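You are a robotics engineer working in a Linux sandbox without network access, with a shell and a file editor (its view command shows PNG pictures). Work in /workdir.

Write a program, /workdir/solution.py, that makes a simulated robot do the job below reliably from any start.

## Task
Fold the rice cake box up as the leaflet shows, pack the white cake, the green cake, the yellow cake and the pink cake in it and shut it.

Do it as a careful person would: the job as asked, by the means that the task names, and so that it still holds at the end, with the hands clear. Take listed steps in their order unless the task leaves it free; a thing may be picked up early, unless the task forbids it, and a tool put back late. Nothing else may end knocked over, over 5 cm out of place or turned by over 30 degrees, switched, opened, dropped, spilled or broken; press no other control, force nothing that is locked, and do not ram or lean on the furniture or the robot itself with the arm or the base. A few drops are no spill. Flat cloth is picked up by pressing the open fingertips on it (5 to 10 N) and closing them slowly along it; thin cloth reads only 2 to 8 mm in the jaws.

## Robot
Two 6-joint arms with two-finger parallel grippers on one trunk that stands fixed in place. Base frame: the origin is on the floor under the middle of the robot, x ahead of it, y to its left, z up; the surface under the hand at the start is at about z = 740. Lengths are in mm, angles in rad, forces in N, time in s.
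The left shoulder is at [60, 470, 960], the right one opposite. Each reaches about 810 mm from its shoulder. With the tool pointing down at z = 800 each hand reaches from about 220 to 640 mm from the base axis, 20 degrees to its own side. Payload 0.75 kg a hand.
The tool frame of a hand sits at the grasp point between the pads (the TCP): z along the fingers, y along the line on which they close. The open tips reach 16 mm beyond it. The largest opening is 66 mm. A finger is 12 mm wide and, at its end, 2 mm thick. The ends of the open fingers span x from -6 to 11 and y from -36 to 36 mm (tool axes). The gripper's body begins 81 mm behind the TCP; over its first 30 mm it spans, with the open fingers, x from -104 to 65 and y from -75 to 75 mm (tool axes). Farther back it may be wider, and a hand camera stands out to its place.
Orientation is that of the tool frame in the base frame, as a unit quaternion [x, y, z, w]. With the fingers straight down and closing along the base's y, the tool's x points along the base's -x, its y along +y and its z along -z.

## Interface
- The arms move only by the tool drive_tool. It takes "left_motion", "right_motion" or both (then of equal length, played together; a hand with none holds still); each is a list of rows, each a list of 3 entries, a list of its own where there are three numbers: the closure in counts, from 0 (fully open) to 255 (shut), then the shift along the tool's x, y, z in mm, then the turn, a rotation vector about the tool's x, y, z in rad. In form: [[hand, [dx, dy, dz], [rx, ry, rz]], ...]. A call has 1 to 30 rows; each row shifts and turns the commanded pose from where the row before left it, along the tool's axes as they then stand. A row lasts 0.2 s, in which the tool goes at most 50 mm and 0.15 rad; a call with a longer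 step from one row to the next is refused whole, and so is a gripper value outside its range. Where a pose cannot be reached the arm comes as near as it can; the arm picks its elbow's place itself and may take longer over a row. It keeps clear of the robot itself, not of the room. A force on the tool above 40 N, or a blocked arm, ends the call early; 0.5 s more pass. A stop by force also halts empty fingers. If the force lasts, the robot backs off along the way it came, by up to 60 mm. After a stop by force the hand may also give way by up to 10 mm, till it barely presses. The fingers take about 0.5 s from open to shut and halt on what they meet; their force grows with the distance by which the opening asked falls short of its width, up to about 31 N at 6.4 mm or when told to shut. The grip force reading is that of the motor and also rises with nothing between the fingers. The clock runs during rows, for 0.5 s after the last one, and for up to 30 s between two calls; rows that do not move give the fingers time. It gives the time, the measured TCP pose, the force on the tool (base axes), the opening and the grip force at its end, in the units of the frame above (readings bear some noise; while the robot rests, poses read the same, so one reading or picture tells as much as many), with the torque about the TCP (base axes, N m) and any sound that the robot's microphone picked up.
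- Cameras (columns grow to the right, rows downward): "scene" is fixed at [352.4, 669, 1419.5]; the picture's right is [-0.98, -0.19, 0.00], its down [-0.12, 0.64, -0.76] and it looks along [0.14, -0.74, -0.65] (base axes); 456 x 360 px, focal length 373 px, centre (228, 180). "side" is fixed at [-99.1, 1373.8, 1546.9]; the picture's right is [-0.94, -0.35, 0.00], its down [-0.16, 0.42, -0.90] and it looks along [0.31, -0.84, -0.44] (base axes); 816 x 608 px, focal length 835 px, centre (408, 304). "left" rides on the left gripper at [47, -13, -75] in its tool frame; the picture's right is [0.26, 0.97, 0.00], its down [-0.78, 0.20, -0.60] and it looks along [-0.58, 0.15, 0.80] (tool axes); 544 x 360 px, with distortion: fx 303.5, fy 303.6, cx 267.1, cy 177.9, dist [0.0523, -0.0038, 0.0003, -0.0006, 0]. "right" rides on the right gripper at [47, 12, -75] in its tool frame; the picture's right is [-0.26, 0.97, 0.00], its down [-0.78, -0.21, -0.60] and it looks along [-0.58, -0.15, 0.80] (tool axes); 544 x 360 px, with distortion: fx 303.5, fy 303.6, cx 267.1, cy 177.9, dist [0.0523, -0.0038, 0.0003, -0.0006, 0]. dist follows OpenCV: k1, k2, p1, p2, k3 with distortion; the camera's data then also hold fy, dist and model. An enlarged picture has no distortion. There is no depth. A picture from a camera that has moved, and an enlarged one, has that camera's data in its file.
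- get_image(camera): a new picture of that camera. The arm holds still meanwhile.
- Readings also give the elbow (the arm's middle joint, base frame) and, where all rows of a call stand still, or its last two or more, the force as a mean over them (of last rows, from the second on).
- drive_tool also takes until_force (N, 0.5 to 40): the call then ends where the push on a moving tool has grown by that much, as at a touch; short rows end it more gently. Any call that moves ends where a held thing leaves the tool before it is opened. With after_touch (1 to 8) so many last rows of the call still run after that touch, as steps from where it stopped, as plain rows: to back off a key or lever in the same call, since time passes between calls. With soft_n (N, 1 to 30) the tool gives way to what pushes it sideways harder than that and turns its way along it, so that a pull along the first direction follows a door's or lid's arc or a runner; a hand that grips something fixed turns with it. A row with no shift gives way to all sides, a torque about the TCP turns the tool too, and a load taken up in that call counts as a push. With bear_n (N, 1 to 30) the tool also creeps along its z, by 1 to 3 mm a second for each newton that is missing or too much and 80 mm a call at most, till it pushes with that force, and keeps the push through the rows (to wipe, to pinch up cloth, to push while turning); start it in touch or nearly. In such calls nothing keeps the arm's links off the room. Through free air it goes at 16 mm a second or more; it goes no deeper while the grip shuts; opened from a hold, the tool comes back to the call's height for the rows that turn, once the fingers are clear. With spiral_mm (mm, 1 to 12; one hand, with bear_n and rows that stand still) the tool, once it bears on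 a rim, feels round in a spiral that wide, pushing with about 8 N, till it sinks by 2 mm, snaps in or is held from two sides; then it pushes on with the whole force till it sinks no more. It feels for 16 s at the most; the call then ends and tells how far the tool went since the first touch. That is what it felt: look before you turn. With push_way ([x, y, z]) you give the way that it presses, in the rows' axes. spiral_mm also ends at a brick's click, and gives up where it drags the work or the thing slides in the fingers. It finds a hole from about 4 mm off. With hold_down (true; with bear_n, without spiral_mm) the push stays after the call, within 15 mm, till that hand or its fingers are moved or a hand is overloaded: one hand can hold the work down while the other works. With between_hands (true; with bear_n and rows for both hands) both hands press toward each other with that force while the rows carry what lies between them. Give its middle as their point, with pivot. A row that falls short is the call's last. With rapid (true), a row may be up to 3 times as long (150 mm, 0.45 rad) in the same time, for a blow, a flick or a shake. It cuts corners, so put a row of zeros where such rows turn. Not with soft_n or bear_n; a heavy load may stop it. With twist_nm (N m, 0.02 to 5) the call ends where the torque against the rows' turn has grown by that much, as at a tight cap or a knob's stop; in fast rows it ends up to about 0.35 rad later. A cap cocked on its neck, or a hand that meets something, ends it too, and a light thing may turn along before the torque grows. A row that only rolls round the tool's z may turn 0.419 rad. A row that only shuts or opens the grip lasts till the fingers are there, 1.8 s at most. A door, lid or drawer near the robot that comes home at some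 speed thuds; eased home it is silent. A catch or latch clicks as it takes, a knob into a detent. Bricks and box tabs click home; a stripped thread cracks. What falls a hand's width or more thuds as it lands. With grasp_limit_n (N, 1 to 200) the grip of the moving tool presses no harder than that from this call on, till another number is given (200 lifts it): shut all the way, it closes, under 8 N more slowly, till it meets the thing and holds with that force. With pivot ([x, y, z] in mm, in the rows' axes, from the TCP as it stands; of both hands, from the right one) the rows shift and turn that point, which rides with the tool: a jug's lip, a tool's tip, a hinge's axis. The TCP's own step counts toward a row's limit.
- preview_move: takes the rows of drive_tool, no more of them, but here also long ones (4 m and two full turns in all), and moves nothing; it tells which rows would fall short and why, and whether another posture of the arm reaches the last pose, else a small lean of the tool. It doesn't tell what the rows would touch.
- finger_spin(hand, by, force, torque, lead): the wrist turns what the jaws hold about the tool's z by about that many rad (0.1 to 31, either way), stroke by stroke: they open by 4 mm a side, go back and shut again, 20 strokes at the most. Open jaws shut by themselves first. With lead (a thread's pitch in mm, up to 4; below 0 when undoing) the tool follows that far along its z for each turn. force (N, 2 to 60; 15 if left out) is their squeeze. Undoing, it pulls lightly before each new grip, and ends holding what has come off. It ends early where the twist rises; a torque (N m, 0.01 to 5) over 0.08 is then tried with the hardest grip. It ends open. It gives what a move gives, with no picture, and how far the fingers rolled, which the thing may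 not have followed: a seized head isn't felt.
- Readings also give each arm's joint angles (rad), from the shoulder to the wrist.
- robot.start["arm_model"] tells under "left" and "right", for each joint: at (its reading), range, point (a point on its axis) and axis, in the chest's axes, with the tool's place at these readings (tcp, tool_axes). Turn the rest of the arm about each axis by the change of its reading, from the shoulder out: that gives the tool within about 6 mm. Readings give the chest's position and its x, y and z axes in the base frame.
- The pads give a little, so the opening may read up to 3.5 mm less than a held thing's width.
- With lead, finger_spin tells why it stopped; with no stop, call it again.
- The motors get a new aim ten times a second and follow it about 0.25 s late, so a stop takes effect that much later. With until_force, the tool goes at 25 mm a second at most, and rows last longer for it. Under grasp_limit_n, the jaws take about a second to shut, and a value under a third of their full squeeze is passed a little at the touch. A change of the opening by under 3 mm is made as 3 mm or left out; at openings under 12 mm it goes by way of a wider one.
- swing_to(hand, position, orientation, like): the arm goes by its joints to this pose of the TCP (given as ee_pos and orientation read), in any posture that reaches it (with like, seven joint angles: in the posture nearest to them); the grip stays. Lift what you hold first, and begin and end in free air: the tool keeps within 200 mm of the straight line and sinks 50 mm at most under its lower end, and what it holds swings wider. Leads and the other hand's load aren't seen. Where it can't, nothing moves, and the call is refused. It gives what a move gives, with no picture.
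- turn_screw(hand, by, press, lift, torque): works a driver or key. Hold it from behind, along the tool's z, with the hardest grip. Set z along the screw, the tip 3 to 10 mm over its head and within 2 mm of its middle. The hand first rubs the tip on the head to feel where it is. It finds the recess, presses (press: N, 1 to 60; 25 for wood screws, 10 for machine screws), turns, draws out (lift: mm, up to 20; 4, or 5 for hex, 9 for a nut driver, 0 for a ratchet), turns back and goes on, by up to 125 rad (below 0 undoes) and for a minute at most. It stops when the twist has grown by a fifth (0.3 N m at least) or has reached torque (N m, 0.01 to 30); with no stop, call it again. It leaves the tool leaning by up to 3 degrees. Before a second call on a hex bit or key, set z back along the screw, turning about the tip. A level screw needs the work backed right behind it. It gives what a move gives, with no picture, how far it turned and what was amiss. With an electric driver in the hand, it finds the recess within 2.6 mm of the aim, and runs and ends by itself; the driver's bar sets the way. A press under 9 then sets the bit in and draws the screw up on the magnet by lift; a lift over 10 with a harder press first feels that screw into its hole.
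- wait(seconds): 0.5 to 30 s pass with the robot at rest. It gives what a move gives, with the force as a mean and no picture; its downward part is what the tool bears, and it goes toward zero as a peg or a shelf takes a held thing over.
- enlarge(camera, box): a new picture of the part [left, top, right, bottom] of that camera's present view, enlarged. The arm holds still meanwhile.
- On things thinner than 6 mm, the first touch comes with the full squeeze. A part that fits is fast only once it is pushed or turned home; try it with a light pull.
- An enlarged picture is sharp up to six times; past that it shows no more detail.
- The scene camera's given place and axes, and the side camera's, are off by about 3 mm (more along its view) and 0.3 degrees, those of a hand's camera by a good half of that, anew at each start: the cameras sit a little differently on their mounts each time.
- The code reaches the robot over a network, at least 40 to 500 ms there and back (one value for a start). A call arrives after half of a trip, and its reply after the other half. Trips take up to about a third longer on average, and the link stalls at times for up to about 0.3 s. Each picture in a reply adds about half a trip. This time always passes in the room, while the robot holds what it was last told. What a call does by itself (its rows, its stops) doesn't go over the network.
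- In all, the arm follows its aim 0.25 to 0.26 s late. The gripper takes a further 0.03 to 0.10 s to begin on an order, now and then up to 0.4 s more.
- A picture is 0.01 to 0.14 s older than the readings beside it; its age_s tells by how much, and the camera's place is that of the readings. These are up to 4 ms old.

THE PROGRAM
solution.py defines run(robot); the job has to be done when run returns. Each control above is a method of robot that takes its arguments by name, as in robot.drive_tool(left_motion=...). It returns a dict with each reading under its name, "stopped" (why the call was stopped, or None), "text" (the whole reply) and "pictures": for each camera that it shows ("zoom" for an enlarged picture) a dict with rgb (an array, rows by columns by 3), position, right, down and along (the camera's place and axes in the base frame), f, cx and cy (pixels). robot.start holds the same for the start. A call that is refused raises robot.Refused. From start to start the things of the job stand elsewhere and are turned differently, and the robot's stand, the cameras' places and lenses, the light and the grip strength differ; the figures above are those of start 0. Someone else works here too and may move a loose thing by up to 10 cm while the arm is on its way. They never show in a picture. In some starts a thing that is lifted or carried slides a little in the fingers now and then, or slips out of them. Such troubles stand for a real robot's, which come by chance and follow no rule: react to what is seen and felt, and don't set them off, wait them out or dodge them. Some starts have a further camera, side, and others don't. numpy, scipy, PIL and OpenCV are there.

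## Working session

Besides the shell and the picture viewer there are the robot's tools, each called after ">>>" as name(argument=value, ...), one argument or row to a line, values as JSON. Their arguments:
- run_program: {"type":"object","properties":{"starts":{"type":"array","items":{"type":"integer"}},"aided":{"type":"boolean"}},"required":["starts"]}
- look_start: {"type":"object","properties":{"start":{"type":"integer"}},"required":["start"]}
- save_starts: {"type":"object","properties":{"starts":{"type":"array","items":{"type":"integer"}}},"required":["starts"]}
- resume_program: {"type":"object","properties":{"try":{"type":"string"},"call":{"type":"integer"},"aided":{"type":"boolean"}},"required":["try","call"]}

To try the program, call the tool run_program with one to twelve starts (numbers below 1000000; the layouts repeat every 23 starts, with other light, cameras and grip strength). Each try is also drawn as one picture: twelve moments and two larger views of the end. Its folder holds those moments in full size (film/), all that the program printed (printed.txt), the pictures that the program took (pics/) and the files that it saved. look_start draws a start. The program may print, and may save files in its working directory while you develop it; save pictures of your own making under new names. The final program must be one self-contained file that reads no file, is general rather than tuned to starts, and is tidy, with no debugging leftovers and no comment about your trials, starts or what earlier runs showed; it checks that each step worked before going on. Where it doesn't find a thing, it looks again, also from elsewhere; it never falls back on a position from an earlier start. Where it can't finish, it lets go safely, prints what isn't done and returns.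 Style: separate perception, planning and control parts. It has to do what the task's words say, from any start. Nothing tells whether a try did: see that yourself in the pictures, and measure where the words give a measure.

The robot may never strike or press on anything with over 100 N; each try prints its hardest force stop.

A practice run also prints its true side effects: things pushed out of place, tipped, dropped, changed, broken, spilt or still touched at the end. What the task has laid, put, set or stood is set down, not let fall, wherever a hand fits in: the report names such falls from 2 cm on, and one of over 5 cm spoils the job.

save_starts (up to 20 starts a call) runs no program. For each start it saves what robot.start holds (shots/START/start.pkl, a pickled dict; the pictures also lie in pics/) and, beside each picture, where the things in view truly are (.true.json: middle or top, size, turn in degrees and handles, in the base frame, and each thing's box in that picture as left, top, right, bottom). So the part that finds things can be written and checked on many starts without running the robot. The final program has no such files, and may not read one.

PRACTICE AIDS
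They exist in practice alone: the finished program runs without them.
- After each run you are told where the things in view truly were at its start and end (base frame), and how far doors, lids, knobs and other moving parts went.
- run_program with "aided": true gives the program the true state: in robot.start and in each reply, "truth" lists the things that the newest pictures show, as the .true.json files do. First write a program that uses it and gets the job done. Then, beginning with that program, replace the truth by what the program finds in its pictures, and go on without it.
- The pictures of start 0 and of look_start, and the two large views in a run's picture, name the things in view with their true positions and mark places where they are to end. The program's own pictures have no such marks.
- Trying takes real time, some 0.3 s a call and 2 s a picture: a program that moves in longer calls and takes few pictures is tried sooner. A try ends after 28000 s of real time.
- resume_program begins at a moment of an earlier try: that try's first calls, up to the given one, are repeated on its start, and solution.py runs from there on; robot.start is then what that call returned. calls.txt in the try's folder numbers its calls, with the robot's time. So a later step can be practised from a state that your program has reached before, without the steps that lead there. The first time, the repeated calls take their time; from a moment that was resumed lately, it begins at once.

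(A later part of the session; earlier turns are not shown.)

```bash
cd /workdir; cat src/p4_control.py
```

```text
# ======================================================================================
# Control
# ======================================================================================

STIFFNESS = vec(43, 265, 227, 10, 37, 10) * 1000
FRICTION = vec(5, 11, 10, 4, 3, 6) / 1000
FULL_SQUEEZE, FIRM, SHOULDER = 200, 11.0, 1
Servo = namedtuple("Servo", "q lead command gap load")


class Stopped(Exception):
    """A move that ended early."""


class Link:
    """The robot's controls and its latest readings."""

    def __init__(self, robot):
        self.robot, self.reading, self.clicks = robot, robot.start, 0

    def call(self, name, **arguments):
        reply = getattr(self.robot, name)(**arguments)
        if "left_ee_pos" in reply:
            self.reading = reply
        self.clicks += sum(line.count("click") for line in reply["text"].splitlines() if line.startswith("heard"))
        return reply

    def joints(self, hand):
        return np.array(self.reading[hand + "_joint angles"])[JOINTS]

    def pose(self, hand):
        return frame(Rotation.from_quat(self.reading[hand + "_orientation"]).as_matrix(), self.reading[hand + "_ee_pos"])


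def capped(v, length):
    return v * min(1, length / (np.linalg.norm(v) + 1e-9))


def between(a, b, share):
    R = a.R @ rotation(rotvec_of(a.R.T @ b.R) * share)
    return Aim(a.tip + (b.tip - a.tip) * share, R, a.gap + (b.gap - a.gap) * share, a.load + (b.load - a.load) * share)


class Hand:
    """One arm. Its aims are given in the frame of its work and hold for where the tool truly is.

    The joints are soft, so the command leads the aim by the joints' friction, their sag, and as
    much as they yield under the load that the aim asks for. In a firm press the shoulder's friction
    is not led, as that would make the press swing.
    """

    def __init__(self, name, link, tracker):
        self.name, self.link, self.tracker, self.arm = name, link, tracker, tracker.arms[name]
        self.frame, self.flip, self.sag = np.eye(4), 1, np.zeros(6)
        self.servo = self.at_rest(OPEN)

    def at_rest(self, gap):
        """The servo after a stop, when the measured pose has become the commanded one."""
        return Servo(self.link.joints(self.name), np.zeros(6), self.link.pose(self.name), gap, np.zeros(6))

    @property
    def gap(self):
        return self.link.reading[self.name + "_finger_gap"]

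    @property
    def squeeze(self):
        return self.link.reading[self.name + "_grip_force"]

    @property
    def force(self):
        return np.array(self.link.reading[self.name + "_wrist_force"])

    @property
    def tool(self):
        return self.tracker.tool(self.name, self.link.joints(self.name))

    def in_work(self, tool, gap, load=np.zeros(6)):
        return carried(Aim(apply(tool, TIP), flipped(tool[:3, :3], self.flip), gap, load), inverse(self.frame))

    @property
    def aim(self):
        return self.in_work(self.tracker.tool(self.name, self.servo.q), self.servo.gap, self.servo.load)

    def readings(self, aim, bend=None):
        tool = self.frame @ tool_of(aim, self.flip)
        return self.tracker.readings(self.name, tool, bend or (1 if self.servo.q[4] >= 0 else -1))

    def rows_for(self, a, b, step, spin, ramp):
        """How many rows it takes from one aim to the next."""
        joints = np.abs(self.readings(b) - self.readings(a)).max()
        return int(np.ceil(max(np.linalg.norm(b.tip - a.tip) / step, np.linalg.norm(rotvec_of(a.R.T @ b.R)) / spin,
                               np.linalg.norm((b.load - a.load)[:3]) / ramp, min(8, joints / 0.22), 1) - 1e-3))

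    def row(self, servo, aim, steady):
        """The row that takes the servo on to this aim, and the servo after it."""
        q, load = self.readings(aim), carried(aim, self.frame).load
        lead = servo.lead if steady else np.clip(servo.lead + 3 * (q - servo.q), -FRICTION, FRICTION)
        if -load[2] > FIRM:
            lead = lead * (np.arange(6) != SHOULDER)
        tool, points, directions = self.arm.chain(q + self.tracker.state[Tracker.OFFSET[self.name]])
        torque = np.cross(directions, apply(tool, TIP) - points) @ load[:3] + directions @ load[3:]
        move = inverse(servo.command) @ self.arm.forward(q + lead - self.sag + torque / STIFFNESS)
        shift, spin = capped(move[:3, 3], 49.5), capped(rotvec_of(move[:3, :3]), 0.149)
        closure = int(round(np.clip(255 * (1 - aim.gap / OPEN), 0, 255)))
        return ([closure, shift.tolist(), spin.tolist()],
                Servo(q, lead, servo.command @ frame(rotation(spin), shift), aim.gap, load))

    def go(self, *aims, **options):
        drive({self: aims}, **options)

    def ask(self, gap):
        """Makes the next move ask for this opening from its first row on."""
        self.servo = self.servo._replace(gap=gap)

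    def grip(self, gap, rows=3, **options):
        self.ask(gap)
        self.go(self.aim, hold=rows - 1, **options)

    def pinch(self, way_in):
        """Comes down round a standing panel and takes it."""
        self.go(way_in[-2], learn=0.8)
        self.go(way_in[-1], step=15, learn=0.6)
        self.grip(0.0, grasp_limit_n=FULL_SQUEEZE)

    def release(self, gap=40.0, distance=60.0):
        """Stops pressing, lets go, and draws the fingers back along themselves."""
        self.servo = self.servo._replace(load=np.zeros(6))
        self.grip(max(gap, self.servo.gap), 2)
        self.go(backed(self.aim, distance), learn=0.6, grasp_limit_n=FULL_SQUEEZE)

    def lay_down(self, aim):
        """Lowers what the hand holds to this aim, lets go of it, and draws the fingers back along themselves."""
        self.go(aim, step=5, laden=True)
        self.grip(self.gap + 7)
        self.go(backed(self.aim, 20), backed(self.aim, 85), step=15, learn=0.6)

    def drag(self, path):
        """Bears on the card under the fingertips and takes it along the path."""
        pulls = 3.5 * unit(np.diff([aim.tip for aim in path], axis=0))
        self.go(*path[:1] * 7, *[aim._replace(load=np.r_[pull, 0, 0, 0]) for aim, pull in zip(path[1:], pulls)],
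                step=21, ramp=8, hold=1, bear_n=8)
        self.servo = self.at_rest(self.servo.gap)

    def swing(self, q):
        tool = self.arm.forward(q)
        self.link.call("swing_to", hand=self.name, position=tool[:3, 3].tolist(), like=np.insert(q, 2, 0).tolist(),
                       orientation=Rotation.from_matrix(tool[:3, :3]).as_quat().tolist())
        self.servo = self.at_rest(self.servo.gap)


def subdivide(paths, step, spin, ramp):
    """The paths in rows of equal count, no row going or turning or pressing on by more than is given."""
    rows, last = {hand: [] for hand in paths}, {hand: hand.aim for hand in paths}
    for aims in zip(*paths.values()):
        aims = dict(zip(paths, aims))
        count = max(hand.rows_for(last[hand], aim, step, spin, ramp) for hand, aim in aims.items())
        for hand, aim in aims.items():
            rows[hand] += [between(last[hand], aim, (i + 1) / count) for i in range(count)]
        last = aims
    return rows


def drive(paths, step=30.0, spin=0.12, ramp=2.5, hold=0, learn=0.0, steady=False, laden=False, **options):
    """Takes one hand or both through their aims; raises Stopped where they are kept from it.

    learn is the share of the joints' final error that counts as sag from then on. The card leaving
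    the fingers ends the move only if it is laden.
    """
    pending = {hand: aims + aims[-1:] * hold for hand, aims in subdivide(paths, step, spin, ramp).items()}
    link = next(iter(paths)).link
    while all(pending.values()):
        motions = {}
        for hand, aims in pending.items():
            rows = motions[hand.name + "_motion"] = []
            for aim in aims[:30]:
                row, hand.servo = hand.row(hand.servo, aim, steady)
                rows.append(row)
        reply = link.call("drive_tool", **motions, **options)
        done, stop = len(rows), reply["stopped"] or ("out of reach" if "out of reach" in reply["text"] else None)
        if stop:
            for hand in paths:
                hand.servo = hand.at_rest(hand.servo.gap if "held thing left" in stop else min(hand.gap, hand.servo.gap))
            row = re.search(r"row (\d+)", stop)
            if laden or "held thing left" not in stop or not row:
                raise Stopped(stop)
            done = max(int(row.group(1)) - 1, 1)
        pending = {hand: aims[done:] for hand, aims in pending.items()}
    for hand in paths:
        hand.sag = np.clip(hand.sag + learn * (link.joints(hand.name) - hand.servo.q), -0.08, 0.08)


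class Stroke:
    """Plays a Straddle. The squeeze is kept up by asking for a narrower opening at every push."""

    NARROWER = 3.3

    def __init__(self, hand, way, ease):
        self.hand, self.way, self.lean, self.ask = hand, way, way.level, OPEN
        self.wanted = self.press = max(16.0, (28.0 if way.angle < 45 else 23.0) - ease)

    def seat(self):
        hand, way = self.hand, self.way
        if way.hooked:
            span = way.span
            hand.go(shifted(way.hook(way.HOOK, OPEN, way.lift + 10), way.wide), learn=0.8)
            hand.go(shifted(way.hook(way.HOOK, OPEN, 5), way.wide), step=12, learn=0.8)
            hand.go(shifted(way.hook(way.HOOK, OPEN), way.wide / 2), way.hook(way.HOOK, span + 6), step=4, hold=1)
            hand.ask(span)
            hand.go(*[way.hook(lean, span + more)._replace(gap=span) for lean, more in ((10, 4), (7, 1), (3, 0))],
                    step=4, grasp_limit_n=7)
        else:
            span = OPEN
            hand.go(way.over(way.lift + way.edge + 10), learn=0.8)
            hand.go(way.over(max(way.edge - 12, 8)), shifted(way.aim(way.level, span, span), 8 * UP), step=15, learn=0.8)
        hand.go(way.aim(way.level, span, span), way.aim(way.level, span, span, self.press), step=4, ramp=5)

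    def push(self, lean, span, ask, squeeze, share=1.0, wait=1, **options):
        self.lean, self.ask = lean, ask
        self.hand.ask(ask)
        aim = self.way.aim(lean, span, ask, self.press, share)
        self.hand.go(*[self.hand.aim] * wait, aim, spin=0.149, ramp=12, grasp_limit_n=squeeze, **options)

    def follow(self, lean, span, squeeze):
        """A push on a panel that gives way freely: arm and fingers move in step."""
        self.lean, self.ask, start = lean, span, self.hand.aim
        aim = self.way.aim(lean, span, span, self.press)
        self.hand.go(*[between(start, aim, share) for share in (1 / 3, 2 / 3, 1)], ramp=12, grasp_limit_n=squeeze)

    def regulate(self, most):
        change = np.clip(min(most, self.wanted) - self.hand.force[2], -6, 2)
        self.press = np.clip(self.press + change, FIRM + 1, self.wanted + 2)

    def pry(self):
        """Lifts the edge of a panel that lies on the table; gives the fold reached."""
        hand, span = self.hand, self.way.span
        self.ask = span - 5
        for count, lean in enumerate((-4, -3, -2.2, -1.5)):
            self.push(lean, span + 1, self.ask - self.NARROWER, 7, wait=0, hold=2 if count else 4, steady=True)
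            if hand.gap < span + 1.5:
                break
        for count, lean in enumerate((12, 22, 30, 38)):
            self.regulate(np.interp(lean, (15, 36), (27, 22)))
            gap = hand.gap
            self.push(lean, gap - 0.7, self.ask - self.NARROWER, 7, wait=2 if count else 0)
            if hand.squeeze < 1.5 and hand.gap < gap - 3.5:
                return lean + 4.0
        return 50.0

    def fold(self, target):
        """Folds a raised panel over towards the standing finger; gives the fold reached."""
        hand, way = self.hand, self.way
        most = next((lean for lean in range(26, 38) if way.limit(lean) >= target + 6), 38)
        goal = way.gap_at(min(target, way.limit(most)), most)
        self.push(way.level, way.span - (3 if way.angle > 40 else 0), way.span - 7, 7, wait=0, hold=3)
        first, stalls = hand.gap, 0
        for _ in range(14):
            gap = hand.gap
            slack, ask = gap - self.ask < 2.5, max(goal - 1.5, min(self.ask - self.NARROWER, gap - 10))
            self.regulate(20)
            lean, squeeze = min(most, self.lean + 9), 7 if gap > first - 16 else 13
            if slack:
                self.follow(lean, ask, squeeze)
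            else:
                self.push(lean, gap - 2, ask, squeeze)
            stalls = stalls + 1 if self.lean >= most and gap - hand.gap < 1.5 else 0
            if self.lean >= most and (hand.gap < goal + 0.5 or stalls >= 2):
                break
        if way.depth > 36 and 115 < way.fold_at(hand.gap, self.lean) < target - 6:
            self.bear_down(target)
        return way.fold_at(hand.gap, self.lean)

    def bear_down(self, target):
        """Rolls the load from the standing finger over to the one that lies on the panel."""
        hand, way = self.hand, self.way
        for lean, share in zip(np.linspace(self.lean, 20, 4)[1:], (0.2, -0.5, -1.0)):
            self.push(lean, hand.gap - 1, max(way.gap_at(target, 20) - 2, hand.gap - 7), 13, share, hold=1)

    def leave(self):
        """Lets the panel spring back while the standing finger still holds the box, then comes away."""
        hand, way = self.hand, self.way
        hand.ask(hand.gap)
        hand.go(way.aim(self.lean, OPEN, OPEN, min(self.press, 18)), step=6, ramp=12, grasp_limit_n=FULL_SQUEEZE)
        path = [shifted(way.aim(lean, OPEN, OPEN), 6 * UP) for lean in np.linspace(self.lean, 0, 6)]
        hand.go(*path, way.over(way.lift + way.crease.width + 24), spin=0.149, ramp=20)
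```

```bash
cd /workdir; cat src/p1_model.py
```

```text
"""Folds the rice cake box, packs the four cakes into it and shuts the lid.

Lengths are in mm, forces in N and angles in degrees, except joint angles, which are in rad.
The box frame has u towards the lid, v to the left of that and z up from the table.

Parts: models of the box and the arms, perception, planning, control, and the job itself.
"""
import itertools
import re
from collections import namedtuple
from contextlib import suppress
from functools import partial

import cv2
import numpy as np
from scipy import ndimage
from scipy.spatial import cKDTree
from scipy.spatial.transform import Rotation

TABLE = 740.0
HANDS = ("left", "right")
CAKES = ("white", "green", "yellow", "pink")
CAKE_SIZE = (49.0, 49.0, 30.0)
BOARD_THICKNESS = 12.0


class Failure(Exception):
    """A step that cannot be done."""


# ======================================================================================
# Geometry
# ======================================================================================

U, V, UP = np.eye(3)


def vec(*x):
    return np.array(x, float)


def unit(v):
    return v / (np.linalg.norm(v, axis=-1, keepdims=True) + 1e-12)


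def dot(a, b):
    return np.sum(a * b, axis=-1)


def sind(a):
    return np.sin(np.radians(a))


def cosd(a):
    return np.cos(np.radians(a))


def rotation(rotvec):
    return cv2.Rodrigues(np.asarray(rotvec, float))[0]


def rotvec_of(R):
    return Rotation.from_matrix(R).as_rotvec()


def turn(axis, degrees):
    return rotation(axis * np.radians(degrees))


def axes(z, y):
    """The rotation with this z axis and a y axis as near to y as may be."""
    z = unit(z)
    y = unit(y - z * (y @ z))
    return np.column_stack([np.cross(y, z), y, z])


def frame(R, origin):
    T = np.eye(4)
    T[:3, :3], T[:3, 3] = R, origin
    return T


def inverse(T):
    return frame(T[:3, :3].T, -T[:3, :3].T @ T[:3, 3])


def apply(T, points):
    return np.asarray(points, float) @ T[:3, :3].T + T[:3, 3]


def apply_each(frames, points):
    return np.einsum("nij,nj->ni", frames[:, :3, :3], points) + frames[:, :3, 3]


def about(R, centre):
    return frame(R, centre - R @ centre)


def nudge(x):
    """The motion given by a shift and a rotation vector."""
    return frame(rotation(x[3:]), x[:3])


def twists(R, centre):
    """Twists of unit shifts along, and unit turns about, the axes R through centre."""
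    return np.block([[R.T, np.zeros((3, 3))], [np.cross(centre, R.T), R.T]])


def on_table(x, y, heading):
    """The frame, or an array of frames, of a thing that lies on the table."""
    T = np.zeros(np.shape(x) + (4, 4))
    T[..., 0, 0] = T[..., 1, 1] = cosd(heading)
    T[..., 1, 0], T[..., 0, 1] = sind(heading), -sind(heading)
    T[..., 0, 3], T[..., 1, 3], T[..., 2, 3] = x, y, TABLE
    T[..., 2, 2] = T[..., 3, 3] = 1
    return T


def place_of(T):
    """x, y and heading of a frame."""
    return vec(T[0, 3], T[1, 3], np.degrees(np.arctan2(T[1, 0], T[0, 0])))


# ======================================================================================
# Model of the box: rigid panels on hinges
# ======================================================================================

CARD = 3.0
Panel = namedtuple("Panel", "parent pivot axis outline creases")
Edges = namedtuple("Edges", "panel parent point along outward")
Silhouette = namedtuple("Silhouette", "panel local point along across on_table")


def box_panels():
    panels = {}

    def add(name, parent, pivot, axis, outline, creases):
        panels[name] = Panel(parent, vec(*pivot, CARD / 2), vec(*axis, 0), np.array(outline, float), creases)

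    def both_ways(half):
        return half + [(u, -v) for u, v in reversed(half)]

    add("base", None, (0, 0), (1, 0), both_ways([(-81.8, 86.5), (81.5, 86.5)]), (0, 1, 2, 3))
    add("front", "base", (-81.8, 0), (0, 1), both_ways([(-130.8, 88), (-81.8, 88)]), (1, 3))
    add("top", "front", (-130.8, 0), (0, 1), both_ways([(-137.9, 84.5), (-130.8, 84.5)]), (1, 3))
    add("inner", "top", (-137.9, 0), (0, 1), both_ways(
        [(-184.5, 29.5), (-187.5, 31.5), (-187.5, 64), (-184.5, 66), (-184.5, 81.5), (-137.9, 84.5)]), (5,))
    add("back", "base", (81.5, 0), (0, -1), both_ways([(81.5, 87), (130.7, 87)]), (1, 3))
    add("lid", "back", (130.7, 0), (0, -1), both_ways([(130.7, 82.4), (283.5, 82.4)]), (0, 1, 2, 3))
    add("flap", "lid", (283.5, 0), (0, -1), both_ways([(283.5, 77.2), (324.3, 66)]), (3,))
    side = [(-78.2, 86.5), (-78.2, 135.8), (78.2, 135.8), (78.2, 86.5)]
    front_ear = [(-78.2, 89.7), (-138.2, 89.7), (-138.2, 123.8), (-118, 134), (-78.2, 134)]
    back_ear = [(78.2, 89.7), (134.5, 89.7), (134.5, 124), (114.7, 134), (78.2, 134)]
    wing = [(137.3, 82), (139, 90), (144, 98.5), (153, 106.5), (166, 115), (182, 123.6), (260.5, 123.6), (276.5, 82)]
    for sign, word in ((1, "left"), (-1, "right")):
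        mirror, wall = vec(1, sign), word + " side"
        add(wall, "base", (0, sign * 86.5), (sign, 0), side * mirror, (0, 2, 3))
        add(word + " front ear", wall, (-78.2, 0), (0, 1), front_ear * mirror, (4,))
        add(word + " back ear", wall, (78.2, 0), (0, -1), back_ear * mirror, (4,))
        add(word + " wing", "lid", (0, sign * 82), (sign, 0), wing * mirror, (7,))
    return panels


PANELS = box_panels()
NAMES = list(PANELS)
HINGES = NAMES[1:]


def edge_samples(spacing=5.0):
    """Points along the cut edges (parent -1) and along each panel's own crease."""
    rows = []
    for index, panel in enumerate(PANELS.values()):
        starts, ends = panel.outline, np.roll(panel.outline, -1, axis=0)
        winding = np.sign(np.sum(starts[:, 0] * ends[:, 1] - starts[:, 1] * ends[:, 0]))
        for i, (a, b) in enumerate(zip(starts, ends)):
            length, along = np.linalg.norm(b - a), vec(*unit(b - a), 0)
            off_hinge = np.linalg.norm(np.cross(vec(*(a + b) / 2, CARD / 2) - panel.pivot, panel.axis))
            crease = i in panel.creases
            if length < 6 or (crease and (panel.parent is None or off_hinge > 0.1)):
                continue
            count = max(1, int(length / spacing))
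            for j in range(count):
                point = vec(*a, CARD / 2) + along * (1.5 + (length - 3) * (j + 0.5) / count)
                parent = NAMES.index(panel.parent) if crease else -1
                rows.append((index, parent, point, along, winding * np.cross(along, UP)))
    return Edges(*map(np.array, zip(*rows)))


def hangs_on(name, hinge):
    return name == hinge or (name != "base" and hangs_on(PANELS[name].parent, hinge))


EDGES = edge_samples()
MOVED_BY = np.array([[hangs_on(name, hinge) for hinge in HINGES] for name in NAMES], float)


def panel_frames(base, angles):
    """The frame of every panel, in the order of NAMES."""
    frames = {"base": base}
    for name in HINGES:
        panel = PANELS[name]
        frames[name] = frames[panel.parent] @ about(turn(panel.axis, angles.get(name, 0.0)), panel.pivot)
    return np.array(list(frames.values()))


def edge_points(frames):
    return apply_each(frames[EDGES.panel], EDGES.point)


def in_polygon(polygon, points):
    a, b = polygon, np.roll(polygon, -1, axis=0)
    x, y = points[:, :1], points[:, 1:2]
    rise = np.where(np.abs(b[:, 1] - a[:, 1]) < 1e-9, 1e-9, b[:, 1] - a[:, 1])
    crossings = ((a[:, 1] > y) != (b[:, 1] > y)) & (x < a[:, 0] + (y - a[:, 1]) * (b[:, 0] - a[:, 0]) / rise)
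    return crossings.sum(axis=1) % 2 == 1


def face_points(frames, spacing=10):
    """Points all over the box: along its edges and on a grid across its panels."""
    grid = np.mgrid[-190:330:spacing, -135:136:spacing, 3:4].reshape(3, -1).T
    faces = [apply(T, grid[in_polygon(panel.outline, grid)]) for T, panel in zip(frames, PANELS.values())]
    return np.vstack([edge_points(frames), *faces])


def first_hit(frames, eye, points, own):
    """Where each ray from the eye first meets a panel other than its own; 1 is at the point."""
    nearest = np.full(len(points), np.inf)
    for index, panel in enumerate(PANELS.values()):
        to_panel = inverse(frames[index])
        start = apply(to_panel, eye)
        rays = apply(to_panel, points) - start
        t = (CARD / 2 - start[2]) / np.where(np.abs(rays[:, 2]) < 1e-9, 1e-9, rays[:, 2])
        hit = (t > 0) & (own != index) & in_polygon(panel.outline, start[:2] + t[:, None] * rays[:, :2])
        nearest[hit] = np.minimum(nearest[hit], t[hit])
    return nearest


def silhouette(eye, frames):
    """The edge samples that stand out against the table or against a panel well behind them."""
    R = frames[EDGES.panel, :3, :3]
    point = edge_points(frames)
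    along, outward = (np.einsum("nij,nj->ni", R, d) for d in (EDGES.along, EDGES.outward))
    distance = np.linalg.norm(eye - point, axis=1)
    across = unit(np.cross(along, eye - point))
    across *= np.sign(dot(across, outward))[:, None]
    into_parent = np.einsum("nij,nj->ni", frames[EDGES.parent, :3, :3], EDGES.outward)
    cut = EDGES.parent < 0
    folded_away = (dot(into_parent, across) < -0.15) & (dot(outward, across) > 0.15)
    corner = R[:, :, 2] * np.sign(dot(R[:, :, 2], across))[:, None]
    shift = CARD / 2 * np.where(cut[:, None], corner, across)
    point = point + shift
    inside, beside, beyond = (first_hit(frames, eye, point + across * d, EDGES.panel) for d in (-1, 2.5, 6))
    keep = (cut | folded_away) & ((inside - 1) * distance > -5) & ((beside - 1) * distance > 8)
    local = EDGES.point + np.einsum("nji,nj->ni", R, shift)
    free = np.isinf(beside) & np.isinf(beyond)
    return Silhouette(*(a[keep] for a in (EDGES.panel, local, point, along, across, free)))


# ======================================================================================
# Model of the arms
# ======================================================================================

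JOINTS = [0, 1, 3, 4, 5, 6]
TIP = vec(0, 0, 16)
OPEN = 66.0
STAND_LOW, STAND_HIGH = vec(-400, -600, 793), vec(180, 600, 833)
HAND_BALLS = np.array([
    (0, 38, -8, 12), (0, -38, -8, 12), (3, 44, -50, 22), (3, -44, -50, 22), (3, 57, -97, 21), (3, -57, -97, 21),
    (3, 22, -97, 24), (3, -22, -97, 24), (45, 0, -76, 22), (-78, 0, -122, 30), (-6, 0, -145, 34), (0, 0, -200, 36),
], float)


def wrap(angle):
    return (angle + np.pi) % (2 * np.pi) - np.pi


class Arm:
    """Kinematics of one arm: a waist, two links and a spherical wrist."""

    def __init__(self, model, chest):
        self.limits = np.array(model["range"])[JOINTS]
        self.points = np.array(model["point"])[JOINTS] + chest
        self.axes = unit(np.array(model["axis"])[JOINTS])
        self.tool = frame(Rotation.from_matrix(np.array(model["tool_axes"]).T).as_matrix(), model["tcp"] + chest)
        self.tool, self.points, self.axes = self.chain(-np.array(model["at"])[JOINTS])
        self.shoulder, self.sense = self.points[1], np.sign(self.axes[0, 2])
        upper = self.points[2] - self.shoulder
        self.upper, self.crank = np.linalg.norm(upper), np.arctan2(upper[0], upper[2])
        self.fore = np.linalg.norm(self.points[4] - self.points[2])
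        self.hand = np.linalg.norm(self.tool[:3, 3] - self.points[4])

    def chain(self, q):
        """The tool frame, and a point on and the direction of every joint axis."""
        T, points, directions = np.eye(4), [], []
        for point, axis, angle in zip(self.points, self.axes, q):
            points.append(apply(T, point))
            directions.append(T[:3, :3] @ axis)
            T = T @ about(rotation(axis * angle), point)
        return T @ self.tool, np.array(points), np.array(directions)

    def forward(self, q):
        return self.chain(q)[0]

    def solve(self, tcp, R, bend):
        """Joint angles for any array of poses, with the wrist bent one way (+1) or the other (-1).

        Also gives the reach to spare and the middle of the forearm.
        """
        wrist = tcp - R[..., 2] * self.hand - self.shoulder
        distance = np.linalg.norm(wrist, axis=-1)
        waist = np.arctan2(wrist[..., 1], wrist[..., 0])
        line = np.arccos(wrist[..., 2] / distance)
        excess = self.upper ** 2 - self.fore ** 2
        upper = line - np.arccos(np.clip((distance ** 2 + excess) / (2 * self.upper * distance), -1, 1))
        fore = line + np.arccos(np.clip((distance ** 2 - excess) / (2 * self.fore * distance), -1, 1))
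        y = np.stack([-np.sin(waist), np.cos(waist), np.zeros_like(waist)], axis=-1)
        z = np.stack([np.cos(waist) * np.sin(fore), np.sin(waist) * np.sin(fore), np.cos(fore)], axis=-1)
        M = np.stack([np.cross(y, z), y, z], axis=-2) @ R
        roll = np.arctan2(bend * M[..., 1, 2], bend * M[..., 0, 2])
        pitch = bend * np.arccos(np.clip(M[..., 2, 2], -1, 1))
        twist = np.arctan2(bend * M[..., 2, 1], -bend * M[..., 2, 0])
        lift = upper - self.crank
        q = np.stack([self.sense * waist, lift, fore - lift, self.sense * roll, pitch, self.sense * twist], axis=-1)
        return q, self.upper + self.fore - distance, self.shoulder + wrist - z * self.fore / 3
```

```bash
cd /workdir; grep -n "^class \|^def \|    def " src/p2_perception.py; sed -n '/^class Tracker/,/^class Eyes/p' src/p2_perception.py | head -230; cat dev/harness.py
```

```text
12:class Cake(namedtuple("Cake", "x y yaw floor score")):
14:    def frame(self):
18:class Picture:
21:    def __init__(self, name, data, q=None):
33:    def eye(self):
36:    def project(self, points):
47:    def covers(self, pixels, border=4):
50:    def shadow(self, points, z):
55:    def from_above(self, image, centre, half, step, z):
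61:def sample(image, pixels):
66:def block(start, size=6):
70:class Tracker:
82:    def __init__(self, arms):
96:    def box(self):
101:    def angles(self):
105:    def frames(self):
108:    def assume(self, index, value, spread):
112:    def assume_place(self, place, mm, degrees):
117:    def assume_angle(self, name, angle, spread):
120:    def loosen(self, mm, degrees):
127:    def note_posture(self, hand, q):
137:    def foot(self, hand):
141:    def tool(self, hand, q):
146:    def readings(self, hand, tool, bend):
153:    def place(self, picture):
169:    def jacobian(self, picture, frames, panel, points, normal):
182:    def match(self, picture, frames, limit):
204:    def fit(self, pictures, rounds=7):
229:    def update(self, pictures, guesses=({},)):
236:        def fitted(guess, moved=None):
244:        def merit(fit):
257:def strongest_edges(picture, pixels, tangent, normal, reach, on_table):
283:def search_box(pictures, angles, centre, reach, headings, step=4.0):
311:def table_colour(picture, frames):
321:def bare_table(picture, table):
329:def cake_evidence(picture, table, name):
342:def cake_template(picture, centre, yaw, top, step, size):
349:    def depth_within(levels):
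363:def search_cake(views, name, centre, floor, reach, step, yaws):
379:class Room:
385:    def __init__(self):
390:    def carve(self, views, frames, cakes):
407:    def measure(self, cakes, points=np.zeros((0, 3))):
417:    def clearance(self, points):
421:    def raised(self, x, y):
425:class Eyes:
428:    def __init__(self, link, tracker):
436:    def picture(self, name, centre=None, half=300.0):
453:    def pictures(self, names, half=300.0):
457:    def track(self, pictures, guesses=({},)):
467:    def search(self, pictures, centre, reach, headings, guesses=({},)):
477:    def views(self, pictures):
483:    def find_cake(self, name, pictures, centre, reach, floor_at):
class Tracker:
    """Kalman filter over the box's pose, its hinge angles and the errors of the cameras and arms.

    It is fed with the box's edges as the pictures show them. Each arm has errors in its joint
    readings, its camera mount and its foot, and a small one that changes with the posture.
    """

    BOX, ANGLES = block(0), block(6, 14)
    FIXED = {"scene": block(20), "side": block(26)}
    OFFSET, MOUNT, FOOT, LOCAL = ({"left": block(32 + i), "right": block(56 + i)} for i in (0, 6, 12, 18))
    LOCAL_SPREAD = vec(1.2, 1.2, 1.2, 0.005, 0.005, 0.005)

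    def __init__(self, arms):
        self.arms, self.postures = arms, {}
        self.state, spread = np.zeros(80), np.full(80, 0.002)
        spread[self.BOX] = 30, 30, 0.2, 0.001, 0.001, 0.2
        for part in self.FIXED.values():
            spread[part] = 3, 3, 4, 0.005, 0.005, 0.005
        for hand in HANDS:
            spread[self.OFFSET[hand]] = 0.02, 0.015, 0.02, 0.05, 0.04, 0.05
            spread[self.MOUNT[hand]] = 1.3, 1.3, 1.3, 0.003, 0.003, 0.003
            spread[self.FOOT[hand]] = 2, 2, 2, 0.004, 0.004, 0.002
            spread[self.LOCAL[hand]] = self.LOCAL_SPREAD
        self.covariance = np.diag(spread ** 2)

    @property
    def box(self):
        x = self.state
        return frame(rotation([x[3], x[4], 0]) @ rotation([0, 0, x[5]]), x[:3] + TABLE * UP)

    @property
    def angles(self):
        return dict(zip(HINGES, np.degrees(self.state[self.ANGLES])))

    @property
    def frames(self):
        return panel_frames(self.box, self.angles)

    def assume(self, index, value, spread):
        self.covariance[index, :] = self.covariance[:, index] = 0
        self.state[index], self.covariance[index, index] = value, spread ** 2

    def assume_place(self, place, mm, degrees):
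        self.assume(0, place[0], mm)
        self.assume(1, place[1], mm)
        self.assume(5, np.radians(place[2]), np.radians(degrees))

    def assume_angle(self, name, angle, spread):
        self.assume(self.ANGLES.start + HINGES.index(name), np.radians(angle), np.radians(spread))

    def loosen(self, mm, degrees):
        """Allows for the box having shifted and turned, and for its raised panels having given a little."""
        spread = np.zeros(len(self.state))
        spread[[0, 1, 5]] = mm, mm, np.radians(degrees)
        spread[self.ANGLES] = np.radians(1.5) * (np.abs(self.state[self.ANGLES]) > np.radians(2))
        self.covariance += np.diag(spread ** 2)

    def note_posture(self, hand, q):
        """Forgets the arm's posture-bound error as far as the posture has changed."""
        moved = np.linalg.norm((q - self.postures.get(hand, q)) * vec(1.5, 1.5, 1.5, 0.7, 0.7, 0.7))
        kept, part = np.exp(-moved / 0.7), self.LOCAL[hand]
        self.state[part] *= kept
        self.covariance[part, :] *= kept
        self.covariance[:, part] *= kept
        self.covariance[part, part] += np.diag(self.LOCAL_SPREAD ** 2 * (1 - kept ** 2))
        self.postures[hand] = q

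    def foot(self, hand):
        x = self.state[self.FOOT[hand]]
        return frame(np.eye(3), x[:3]) @ about(rotation(x[3:]), self.arms[hand].shoulder)

    def tool(self, hand, q):
        """Where the tool truly is at these joint readings."""
        offset, local = self.state[self.OFFSET[hand]], self.state[self.LOCAL[hand]]
        return self.foot(hand) @ self.arms[hand].forward(q + offset) @ nudge(local)

    def readings(self, hand, tool, bend):
        """The joint readings at which the tool truly is there, or as near as it can come."""
        arm = self.arms[hand]
        T = inverse(self.foot(hand)) @ tool @ inverse(nudge(self.state[self.LOCAL[hand]]))
        q = wrap(arm.solve(T[:3, 3], T[:3, :3], bend)[0] - self.state[self.OFFSET[hand]])
        return np.clip(q, arm.limits[:, 0] + 0.02, arm.limits[:, 1] - 0.02)

    def place(self, picture):
        """Corrects the picture's camera pose; gives the camera's twist for each state entry."""
        moves, name = np.zeros((len(self.state), 6)), picture.name
        if name in self.FIXED:
            lens = self.FIXED[name]
            picture.pose = picture.nominal @ nudge(self.state[lens])
        else:
            arm, lens, tool = self.arms[name], self.MOUNT[name], self.tool(name, picture.q)
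            picture.pose = tool @ inverse(arm.forward(picture.q)) @ picture.nominal @ nudge(self.state[lens])
            _, points, directions = arm.chain(picture.q + self.state[self.OFFSET[name]])
            moves[self.OFFSET[name]] = np.hstack([np.cross(points, directions), directions])
            moves[self.FOOT[name]] = twists(np.eye(3), arm.shoulder)
            moves[self.LOCAL[name]] = twists(tool[:3, :3], tool[:3, 3])
        moves[lens] = twists(picture.pose[:3, :3], picture.eye)
        return moves

    def jacobian(self, picture, frames, panel, points, normal):
        """The points' pixels, and how far each state entry moves them along the normals."""
        moves = -self.place(picture)
        moves[self.BOX] = twists(np.eye(3), frames[0, :3, 3])
        for row, (T, name) in enumerate(zip(frames[1:], HINGES), self.ANGLES.start):
            axis = T[:3, :3] @ PANELS[name].axis
            moves[row] = np.r_[np.cross(apply(T, PANELS[name].pivot), axis), axis]
        pixels = picture.project(points)
        slope = np.stack([dot(picture.project(points + 0.1 * d) - pixels, normal) / 0.1 for d in np.eye(3)], axis=1)
        J = np.hstack([slope, np.cross(points, slope)]) @ moves.T
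        J[:, self.ANGLES] *= MOVED_BY[panel]
        return pixels, J

    def match(self, picture, frames, limit):
        """Looks for each expected edge across itself; gives the finds and how many could be seen."""
        self.place(picture)
        edges = silhouette(picture.eye, frames)
        pixels = picture.project(edges.point)
        tangent = picture.project(edges.point + edges.along) - pixels
        scale = picture.focal[0] / np.maximum((edges.point - picture.eye) @ picture.pose[:3, 2], 1)
        usable = picture.covers(pixels) & (np.linalg.norm(tangent, axis=1) > 0.25 * scale)
        if usable.sum() < 5:
            return None, 0
        edges = Silhouette(*(a[usable] for a in edges))
        pixels, tangent, scale = pixels[usable], unit(tangent[usable]), scale[usable]
        normal = tangent[:, ::-1] * vec(-1, 1)
        normal *= np.sign(dot(normal, picture.project(edges.point + edges.across) - pixels))[:, None]
        J = self.jacobian(picture, frames, edges.panel, edges.point, normal)[1]
        reach = np.clip(3 * np.sqrt(dot(J @ self.covariance, J)) + 1.5, 2.5, limit)
        offset, strength, lit = strongest_edges(picture, pixels, tangent, normal, reach, edges.on_table)
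        noise = np.hypot(0.5, np.where(edges.on_table, 0.3, 1.2) * scale)
        weight = np.where(edges.on_table, 1, 0.5 if limit < 15 else 0.1)
        found = (edges.panel, edges.local, normal, pixels + normal * offset[:, None], reach, noise, weight)
        return Match(*(a[strength > 1] for a in found)), float(weight[lit].sum())

    def fit(self, pictures, rounds=7):
        """The update that these pictures would give; the filter itself is left as it was."""
        prior, prior_weight = self.state.copy(), np.linalg.inv(self.covariance)
        for limit in np.maximum(2.5, 50 * 0.55 ** np.arange(rounds)):
            frames = self.frames
            matches, seen = zip(*(self.match(picture, frames, limit) for picture in pictures))
            for iteration in range(3):
                weight, pull, agree = prior_weight.copy(), prior_weight @ (self.state - prior), 0.0
                frames = self.frames
                for picture, m in zip(pictures, matches):
                    if m is None or len(m.panel) < 5:
                        continue
                    points = apply_each(frames[m.panel], m.local)
                    pixels, J = self.jacobian(picture, frames, m.panel, points, m.normal)
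                    miss = dot(pixels - m.target, m.normal)
                    spread = np.maximum(m.noise, m.reach / 4 * 0.65 ** iteration)
                    trust = 0.5 * m.weight / (1 + (miss / spread) ** 2) ** 2 / spread ** 2
                    weight += (J.T * trust) @ J
                    pull += (J.T * trust) @ miss
                    agree += m.weight[np.abs(miss) < 1.5 * m.noise].sum()
                self.state = self.state - np.linalg.solve(weight, pull)
        covariance = np.linalg.inv(weight)
        state, self.state = self.state, prior
        return Fit(state, (covariance + covariance.T) / 2, agree, sum(seen))

    def update(self, pictures, guesses=({},)):
        """Takes in the pictures if the box is where it is expected.

        Each guess maps hinges to an angle and its spread; the one that fits best is taken.
        """
        state, covariance = self.state, self.covariance

        def fitted(guess, moved=None):
            self.state, self.covariance = state.copy(), covariance.copy()
            if moved:
                self.assume_place((*moved.state[:2], np.degrees(moved.state[5])), 3, 1.5)
            for name, (angle, spread) in guess.items():
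                self.assume_angle(name, angle, spread)
            return self.fit(pictures)

        def merit(fit):
            return fit.agree - 0.4 * fit.seen

        best = max(map(fitted, guesses), key=merit)
        if np.linalg.norm((best.state - state)[[0, 1, 5]] * (1, 1, 150)) > 9:
            best = max(best, *(fitted(guess, best) for guess in guesses), key=merit)
        good = best.agree >= max(25, 0.45 * best.seen)
        self.state, self.covariance = best[:2] if good else (state, covariance)
        for picture in pictures:
            self.place(picture)
        return good


def strongest_edges(picture, pixels, tangent, normal, reach, on_table):
    """Offset and strength of the best edge along each normal, and whether the place is lit.

    Card is redder than the table; against other card only its brightness differs.
    """
    width = 3 if reach.max() > 6 else 2
    offsets = np.arange(-np.ceil(reach.max()) - width, np.ceil(reach.max()) + width + 0.1)
    lines = pixels[:, None] + normal[:, None] * offsets[None, :, None]
    profile = sum(sample(picture.colour, lines + tangent[:, None] * side) for side in (-2, 0, 2)) / 3
    sums = np.cumsum(np.pad(profile, ((0, 0), (1, 0), (0, 0))), axis=1)
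    at = np.arange(width, len(offsets) - width)
    offsets = offsets[at]
    inner, outer = (sums[:, at] - sums[:, at - width]) / width, (sums[:, at + width + 1] - sums[:, at + 1]) / width
    lit = (inner[..., 2] > LIT) & (outer[..., 2] > LIT) & picture.covers(lines[:, at], width)
    step = inner - outer
    strength = lit * np.where(on_table[:, None], step[..., 0] / 0.05, np.abs(step[..., 2]) / 0.08)
    nearness = (1 - 0.35 * np.abs(offsets) / reach[:, None]) * (np.abs(offsets) <= reach[:, None])
    best, rows = np.argmax(np.minimum(strength, 3 + 0.1 * strength) * nearness, axis=1), np.arange(len(pixels))
    for _ in range(3):
        best = np.clip(best, 1, len(offsets) - 2)
        before, here, after = (strength[rows, best + i] for i in (-1, 0, 1))
        peak = offsets[best] + np.clip(0.5 * (after - before) / np.maximum(2 * here - before - after, 1e-6), -1, 1)
        best = best + np.argmax([before, here + 1e-6, after], axis=0) - 1
    return peak, here, lit[:, len(offsets) // 2]


def search_box(pictures, angles, centre, reach, headings, step=4.0):
    """The place within reach of centre where the box's outline best fits the pictures."""
    size, cells = int(350 / step), int(reach / step)
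    slopes = []
    for picture in pictures:
        colour = picture.from_above(picture.colour, centre, size + cells, step, TABLE)
        lit = ndimage.binary_erosion(colour[..., 2] > LIT, iterations=2)
        slope = -np.dstack(np.gradient(cv2.GaussianBlur(colour[..., 0], (0, 0), 0.8))) * lit[..., None]
        slope /= np.maximum(np.linalg.norm(slope, axis=2, keepdims=True), 0.03)
        slopes.append(cv2.GaussianBlur(slope.astype("f4"), (0, 0), 0.8))
    finds = []
    for heading in headings:
        frames, score = panel_frames(on_table(*centre[:2], heading), angles), 0
        for picture, slope in zip(pictures, slopes):
            edges = silhouette(picture.eye, frames)
            at, ahead, out = (picture.shadow(edges.point + d, TABLE) for d in (0, edges.along, edges.across))
            normal = unit(ahead - at)[:, ::-1] * vec(-1, 1)
"""wraps the program with logs, overlays and stage pickles"""
import os
for k in('OMP_NUM_THREADS','OPENBLAS_NUM_THREADS'): os.environ[k]='1'
import sys,pickle,glob,time,traceback,types
sys.path.insert(0,'/workdir/dev')
import numpy as np, cv2
cv2.setNumThreads(1)
import program as P
from program import *
LOG=None;S=types.SimpleNamespace(job=None,truth={},fresh=set())
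def fmt(x):
    if isinstance(x,np.ndarray): return '['+' '.join(f'{v:.1f}' if abs(v)<30 else f'{v:.0f}' for v in x.ravel())+']'
    if isinstance(x,(float,np.floating)): return f'{x:.1f}'
    return str(x)
def log(*a):
    global LOG
    LOG=LOG or open('log.txt','a');print(getattr(S.job.link,'count',0) if S.job else 0,*map(fmt,a),file=LOG,flush=True)
SHORT={'front':'F','top':'T','inner':'I','back':'B','lid':'L','flap':'Fl','left side':'sL','right side':'sR','left front ear':'feL','right front ear':'feR','left back ear':'beL','right back ear':'beR','left wing':'wL','right wing':'wR'}
TRUTH={'front':'front wall','top':'wall top','inner':'inner wall','back':'back wall','flap':'lid flap','left wing':'left lid wing','right wing':'right lid wing'}
def true_angles(): return {n:S.truth['rice cake box '+TRUTH.get(n,n)]['now'] for n in HINGES if 'rice cake box '+TRUTH.get(n,n) in S.truth}
def wrapm(cls,name):
    def deco(f):
        old=getattr(cls,name);setattr(cls,name,lambda *a,**k:f(old,*a,**k))
    return deco
@wrapm(Link,'call')
def _(old,s,name,**k):
    r=old(s,name,**k);s.count=getattr(s,'count',0)+1
    t=r.get('truth')
    if name in('drive_tool','swing_to'): S.fresh=set()
    elif t:
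        for x in (t['things'] if isinstance(t,dict) else t): S.truth[x['name']]=x;S.fresh.add(x['name'])
    if r.get('stopped'): log('STOP',r['stopped'][:150],[np.round(r[h+'_wrist_force']).tolist() for h in HANDS])
    for line in r['text'].split('\n'):
        if 'heard' in line or 'short' in line or 'reach' in line: log('  >>',line[:200])
    if name=='swing_to': log('swing',k['hand'],np.degrees(k['like']).round(),np.degrees(s.joints(k['hand'])).round())
    return r
@wrapm(Picture,'__init__')
def _(old,s,name,data,q=None):
    old(s,name,data,q);s.rgb=data['rgb'];s.n=getattr(S.job.link,'count',0) if S.job else 0
def overlay(pic,frames,tag=''):
    im=np.ascontiguousarray(pic.rgb[...,::-1]).copy();e=silhouette(pic.eye,frames)
    for p,t in zip(pic.project(e.point),e.on_table):
        if pic.covers(p,0): cv2.circle(im,(int(p[0]*16),int(p[1]*16)),12,(0,0,255) if t else (255,0,0),-1,cv2.LINE_AA,4)
    cv2.imwrite(f'v{pic.n:04d}_{pic.name}{tag}.jpg',im)
@wrapm(Tracker,'fit')
def _(old,s,*a,**k):
    f=old(s,*a,**k);S.fits.append(f'{f.agree:.0f}/{f.seen:.0f}');return f
S.fits=[]
def state_text(tr):
    ta=true_angles();a=tr.angles;b=S.truth.get('rice cake box');p=place_of(tr.box);s=fmt(p)
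    if b and 'rice cake box' in S.fresh:
        d=p-vec(*b['centre'][:2],b['yaw']+90);d[2]=(d[2]+180)%360-180;s+=' err'+fmt(d.round())+(f" tilt{b['tilt']}" if b['tilt'] else '')
    for n in HINGES:
        t=ta.get(n) if 'rice cake box '+TRUTH.get(n,n) in S.fresh else None
        if abs(a[n])>1.5 or abs(t or 0)>1.5:
            old=S.shown.get(n)
            if old is None or abs(old-a[n])>2.5 or (t is not None and abs(t-a[n])>3):
                s+=f' {SHORT[n]}={a[n]:.0f}'+('' if t is None else f'({t:.0f})');S.shown[n]=a[n]
    return s
S.shown={}
@wrapm(Eyes,'track')
def _(old,s,pictures,guesses=({},)):
    S.fits=[];ok=old(s,pictures,guesses)
    for p in pictures: overlay(p,s.tracker.frames,'' if ok else '_X')
    log('look' if ok else 'LOST',''.join(p.name[:1] if p.name in HANDS else p.name[:2].upper() for p in pictures),','.join(S.fits),state_text(s.tracker));return ok
@wrapm(Eyes,'find_cake')
def _(old,s,name,pictures,centre,reach,floor_at):
    c=old(s,name,pictures,centre,reach,floor_at);t=S.truth.get(name+' cake')
    log('cake',name,len(pictures),reach,'none' if c is None else f'{c.x:.0f} {c.y:.0f} y{c.yaw:.0f} f{c.floor-740:.0f} s{c.score:.2f}',
        '' if not t else f"true {t['centre']} {t['yaw']} t{t['tilt']}" if c is None else f"err {c.x-t['centre'][0]:.0f} {c.y-t['centre'][1]:.0f} {c.floor+15-t['centre'][2]:.0f} y{(c.yaw-t['yaw']+45)%90-45:.0f} t{t['tilt']}");return c
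@wrapm(Planner,'route')
def _(old,s,*agenda):
    t=time.process_time();r=old(s,*agenda);log('route',r[0],'->',r[-1],len(r),f'{time.process_time()-t:.0f}s');return r
@wrapm(Workplace,'reach_for')
def _(old,s,plan,names):
    log('reach',type(plan.way).__name__,f'm={plan.margin:.0f}',' '.join(f'{h[0]}{p.flip:+d}{p.bend:+d}' for h,p in plan.postures.items()));ok=old(s,plan,names)
    if not ok: log('NOT AS PLANNED')
    return ok
def fingers(h):
    T=inverse(h.frame)@h.tool;return f'A/B {fmt(apply(T,[0,-h.flip*h.gap/2,16]))} {fmt(apply(T,[0,h.flip*h.gap/2,16]))} gap {h.gap} F {fmt(h.frame[:3,:3].T@h.force)} q {np.degrees(h.link.joints(h.name)).round().astype(int).tolist()}'
@wrapm(Stroke,'seat')
def _(old,s):
    old(s);s.trace=[];log('seated',f'{s.way.angle:.0f} d={s.way.depth:.0f} lift={s.way.lift:.0f}'+' HOOK'*bool(s.way.hooked),fingers(s.hand))
@wrapm(Stroke,'push')
def _(old,s,*a,**k):
    old(s,*a,**k);s.trace.append(f'{s.lean:.0f}:{s.hand.gap:.0f}/{s.hand.squeeze:.0f}/{s.hand.force[2]:.0f}')
@wrapm(Stroke,'follow')
def _(old,s,*a,**k):
    old(s,*a,**k);s.trace.append(f'{s.lean:.0f}={s.hand.gap:.0f}/{s.hand.squeeze:.0f}/{s.hand.force[2]:.0f}')
for _n in('pry','fold'):
    @wrapm(Stroke,_n)
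    def _(old,s,*a,_n=_n):
        r=old(s,*a);log(_n,f'{r:.0f}',' '.join(s.trace));return r
@wrapm(Hand,'grip')
def _(old,s,gap,*a,**k):
    old(s,gap,*a,**k)
    if gap==0: log('gripped',s.name[0],fingers(s),s.squeeze)
def room_picture(job):
    h=job.room.heights;im=cv2.applyColorMap(np.clip(h*1.2,0,255).astype('u1'),cv2.COLORMAP_JET);im[h==0]=0
    im=cv2.resize(im,None,fx=4,fy=4,interpolation=cv2.INTER_NEAREST)
    for p in edge_points(job.tracker.frames): cv2.circle(im,(int((p[1]+705)*.4),int((p[0]+5)*.4)),0,(255,255,255),-1)
    for c in job.cakes.values(): cv2.circle(im,(int((c.y+705)*.4),int((c.x+5)*.4)),10,(0,255,255),1)
    cv2.imwrite('room.png',im[::-1,::-1])
def save(job,number):
    robot,reading,agenda=job.link.robot,job.link.reading,job.agenda;job.link.robot=None;job.agenda=[];job.link.reading={k:v for k,v in reading.items() if k!='pictures'}
    keep=job.room.cells,job.room.distance,job.eyes.fixed;job.room.cells=job.room.distance=None
    job.eyes.fixed={n:Picture.__new__(Picture) for n in keep[2]}
    for n,p in keep[2].items(): job.eyes.fixed[n].__dict__={k:v for k,v in p.__dict__.items() if k not in('rgb','colour')}
    pickle.dump((job,number),open(f"stage{number:02d}_c{getattr(job.link,'count',0)}_t{S.time:.1f}.pkl",'wb'))
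    job.link.robot,job.link.reading,job.agenda=robot,reading,agenda;job.room.cells,job.room.distance,job.eyes.fixed=keep
def load(path,robot=None):
    job,number=pickle.load(open(path,'rb'));job.link.robot=robot;job.room.cells=Room().cells
    job.__dict__.setdefault("packed",{});job.room.measure(job.loose_cakes());S.job=job;return job,number
def run(robot,until=99,stage=None,at=None):
    if stage:
        job,first=load(glob.glob('/workdir/runs/'+stage)[0],robot);first=at or first
    else: job,first=Job(robot),0
    S.job=job;steps=job.steps();t0=time.process_time()
    for number,(what,step,_) in list(enumerate(steps))[first:until]:
        S.time=job.link.reading['time_s'];log('=====',number,what,f't={S.time:.0f} cpu={time.process_time()-t0:.0f}')
        if number: save(job,number)
        job.agenda=[task for _,_,task in steps[number:] if task]
        try: step()
        except (Failure,Stopped,robot.Refused) as trouble:
            log('GIVEN UP',trouble);job.free_hands();print('GIVEN UP at',number,trouble);return
        except Exception:
            log(traceback.format_exc());print('CRASH at',number,traceback.format_exc().splitlines()[-1]);return
        if number==0: room_picture(job)
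    S.time=job.link.reading['time_s'];save(job,number+1);log('END',f't={S.time:.0f} cpu={time.process_time()-t0:.0f}');print('END')
```

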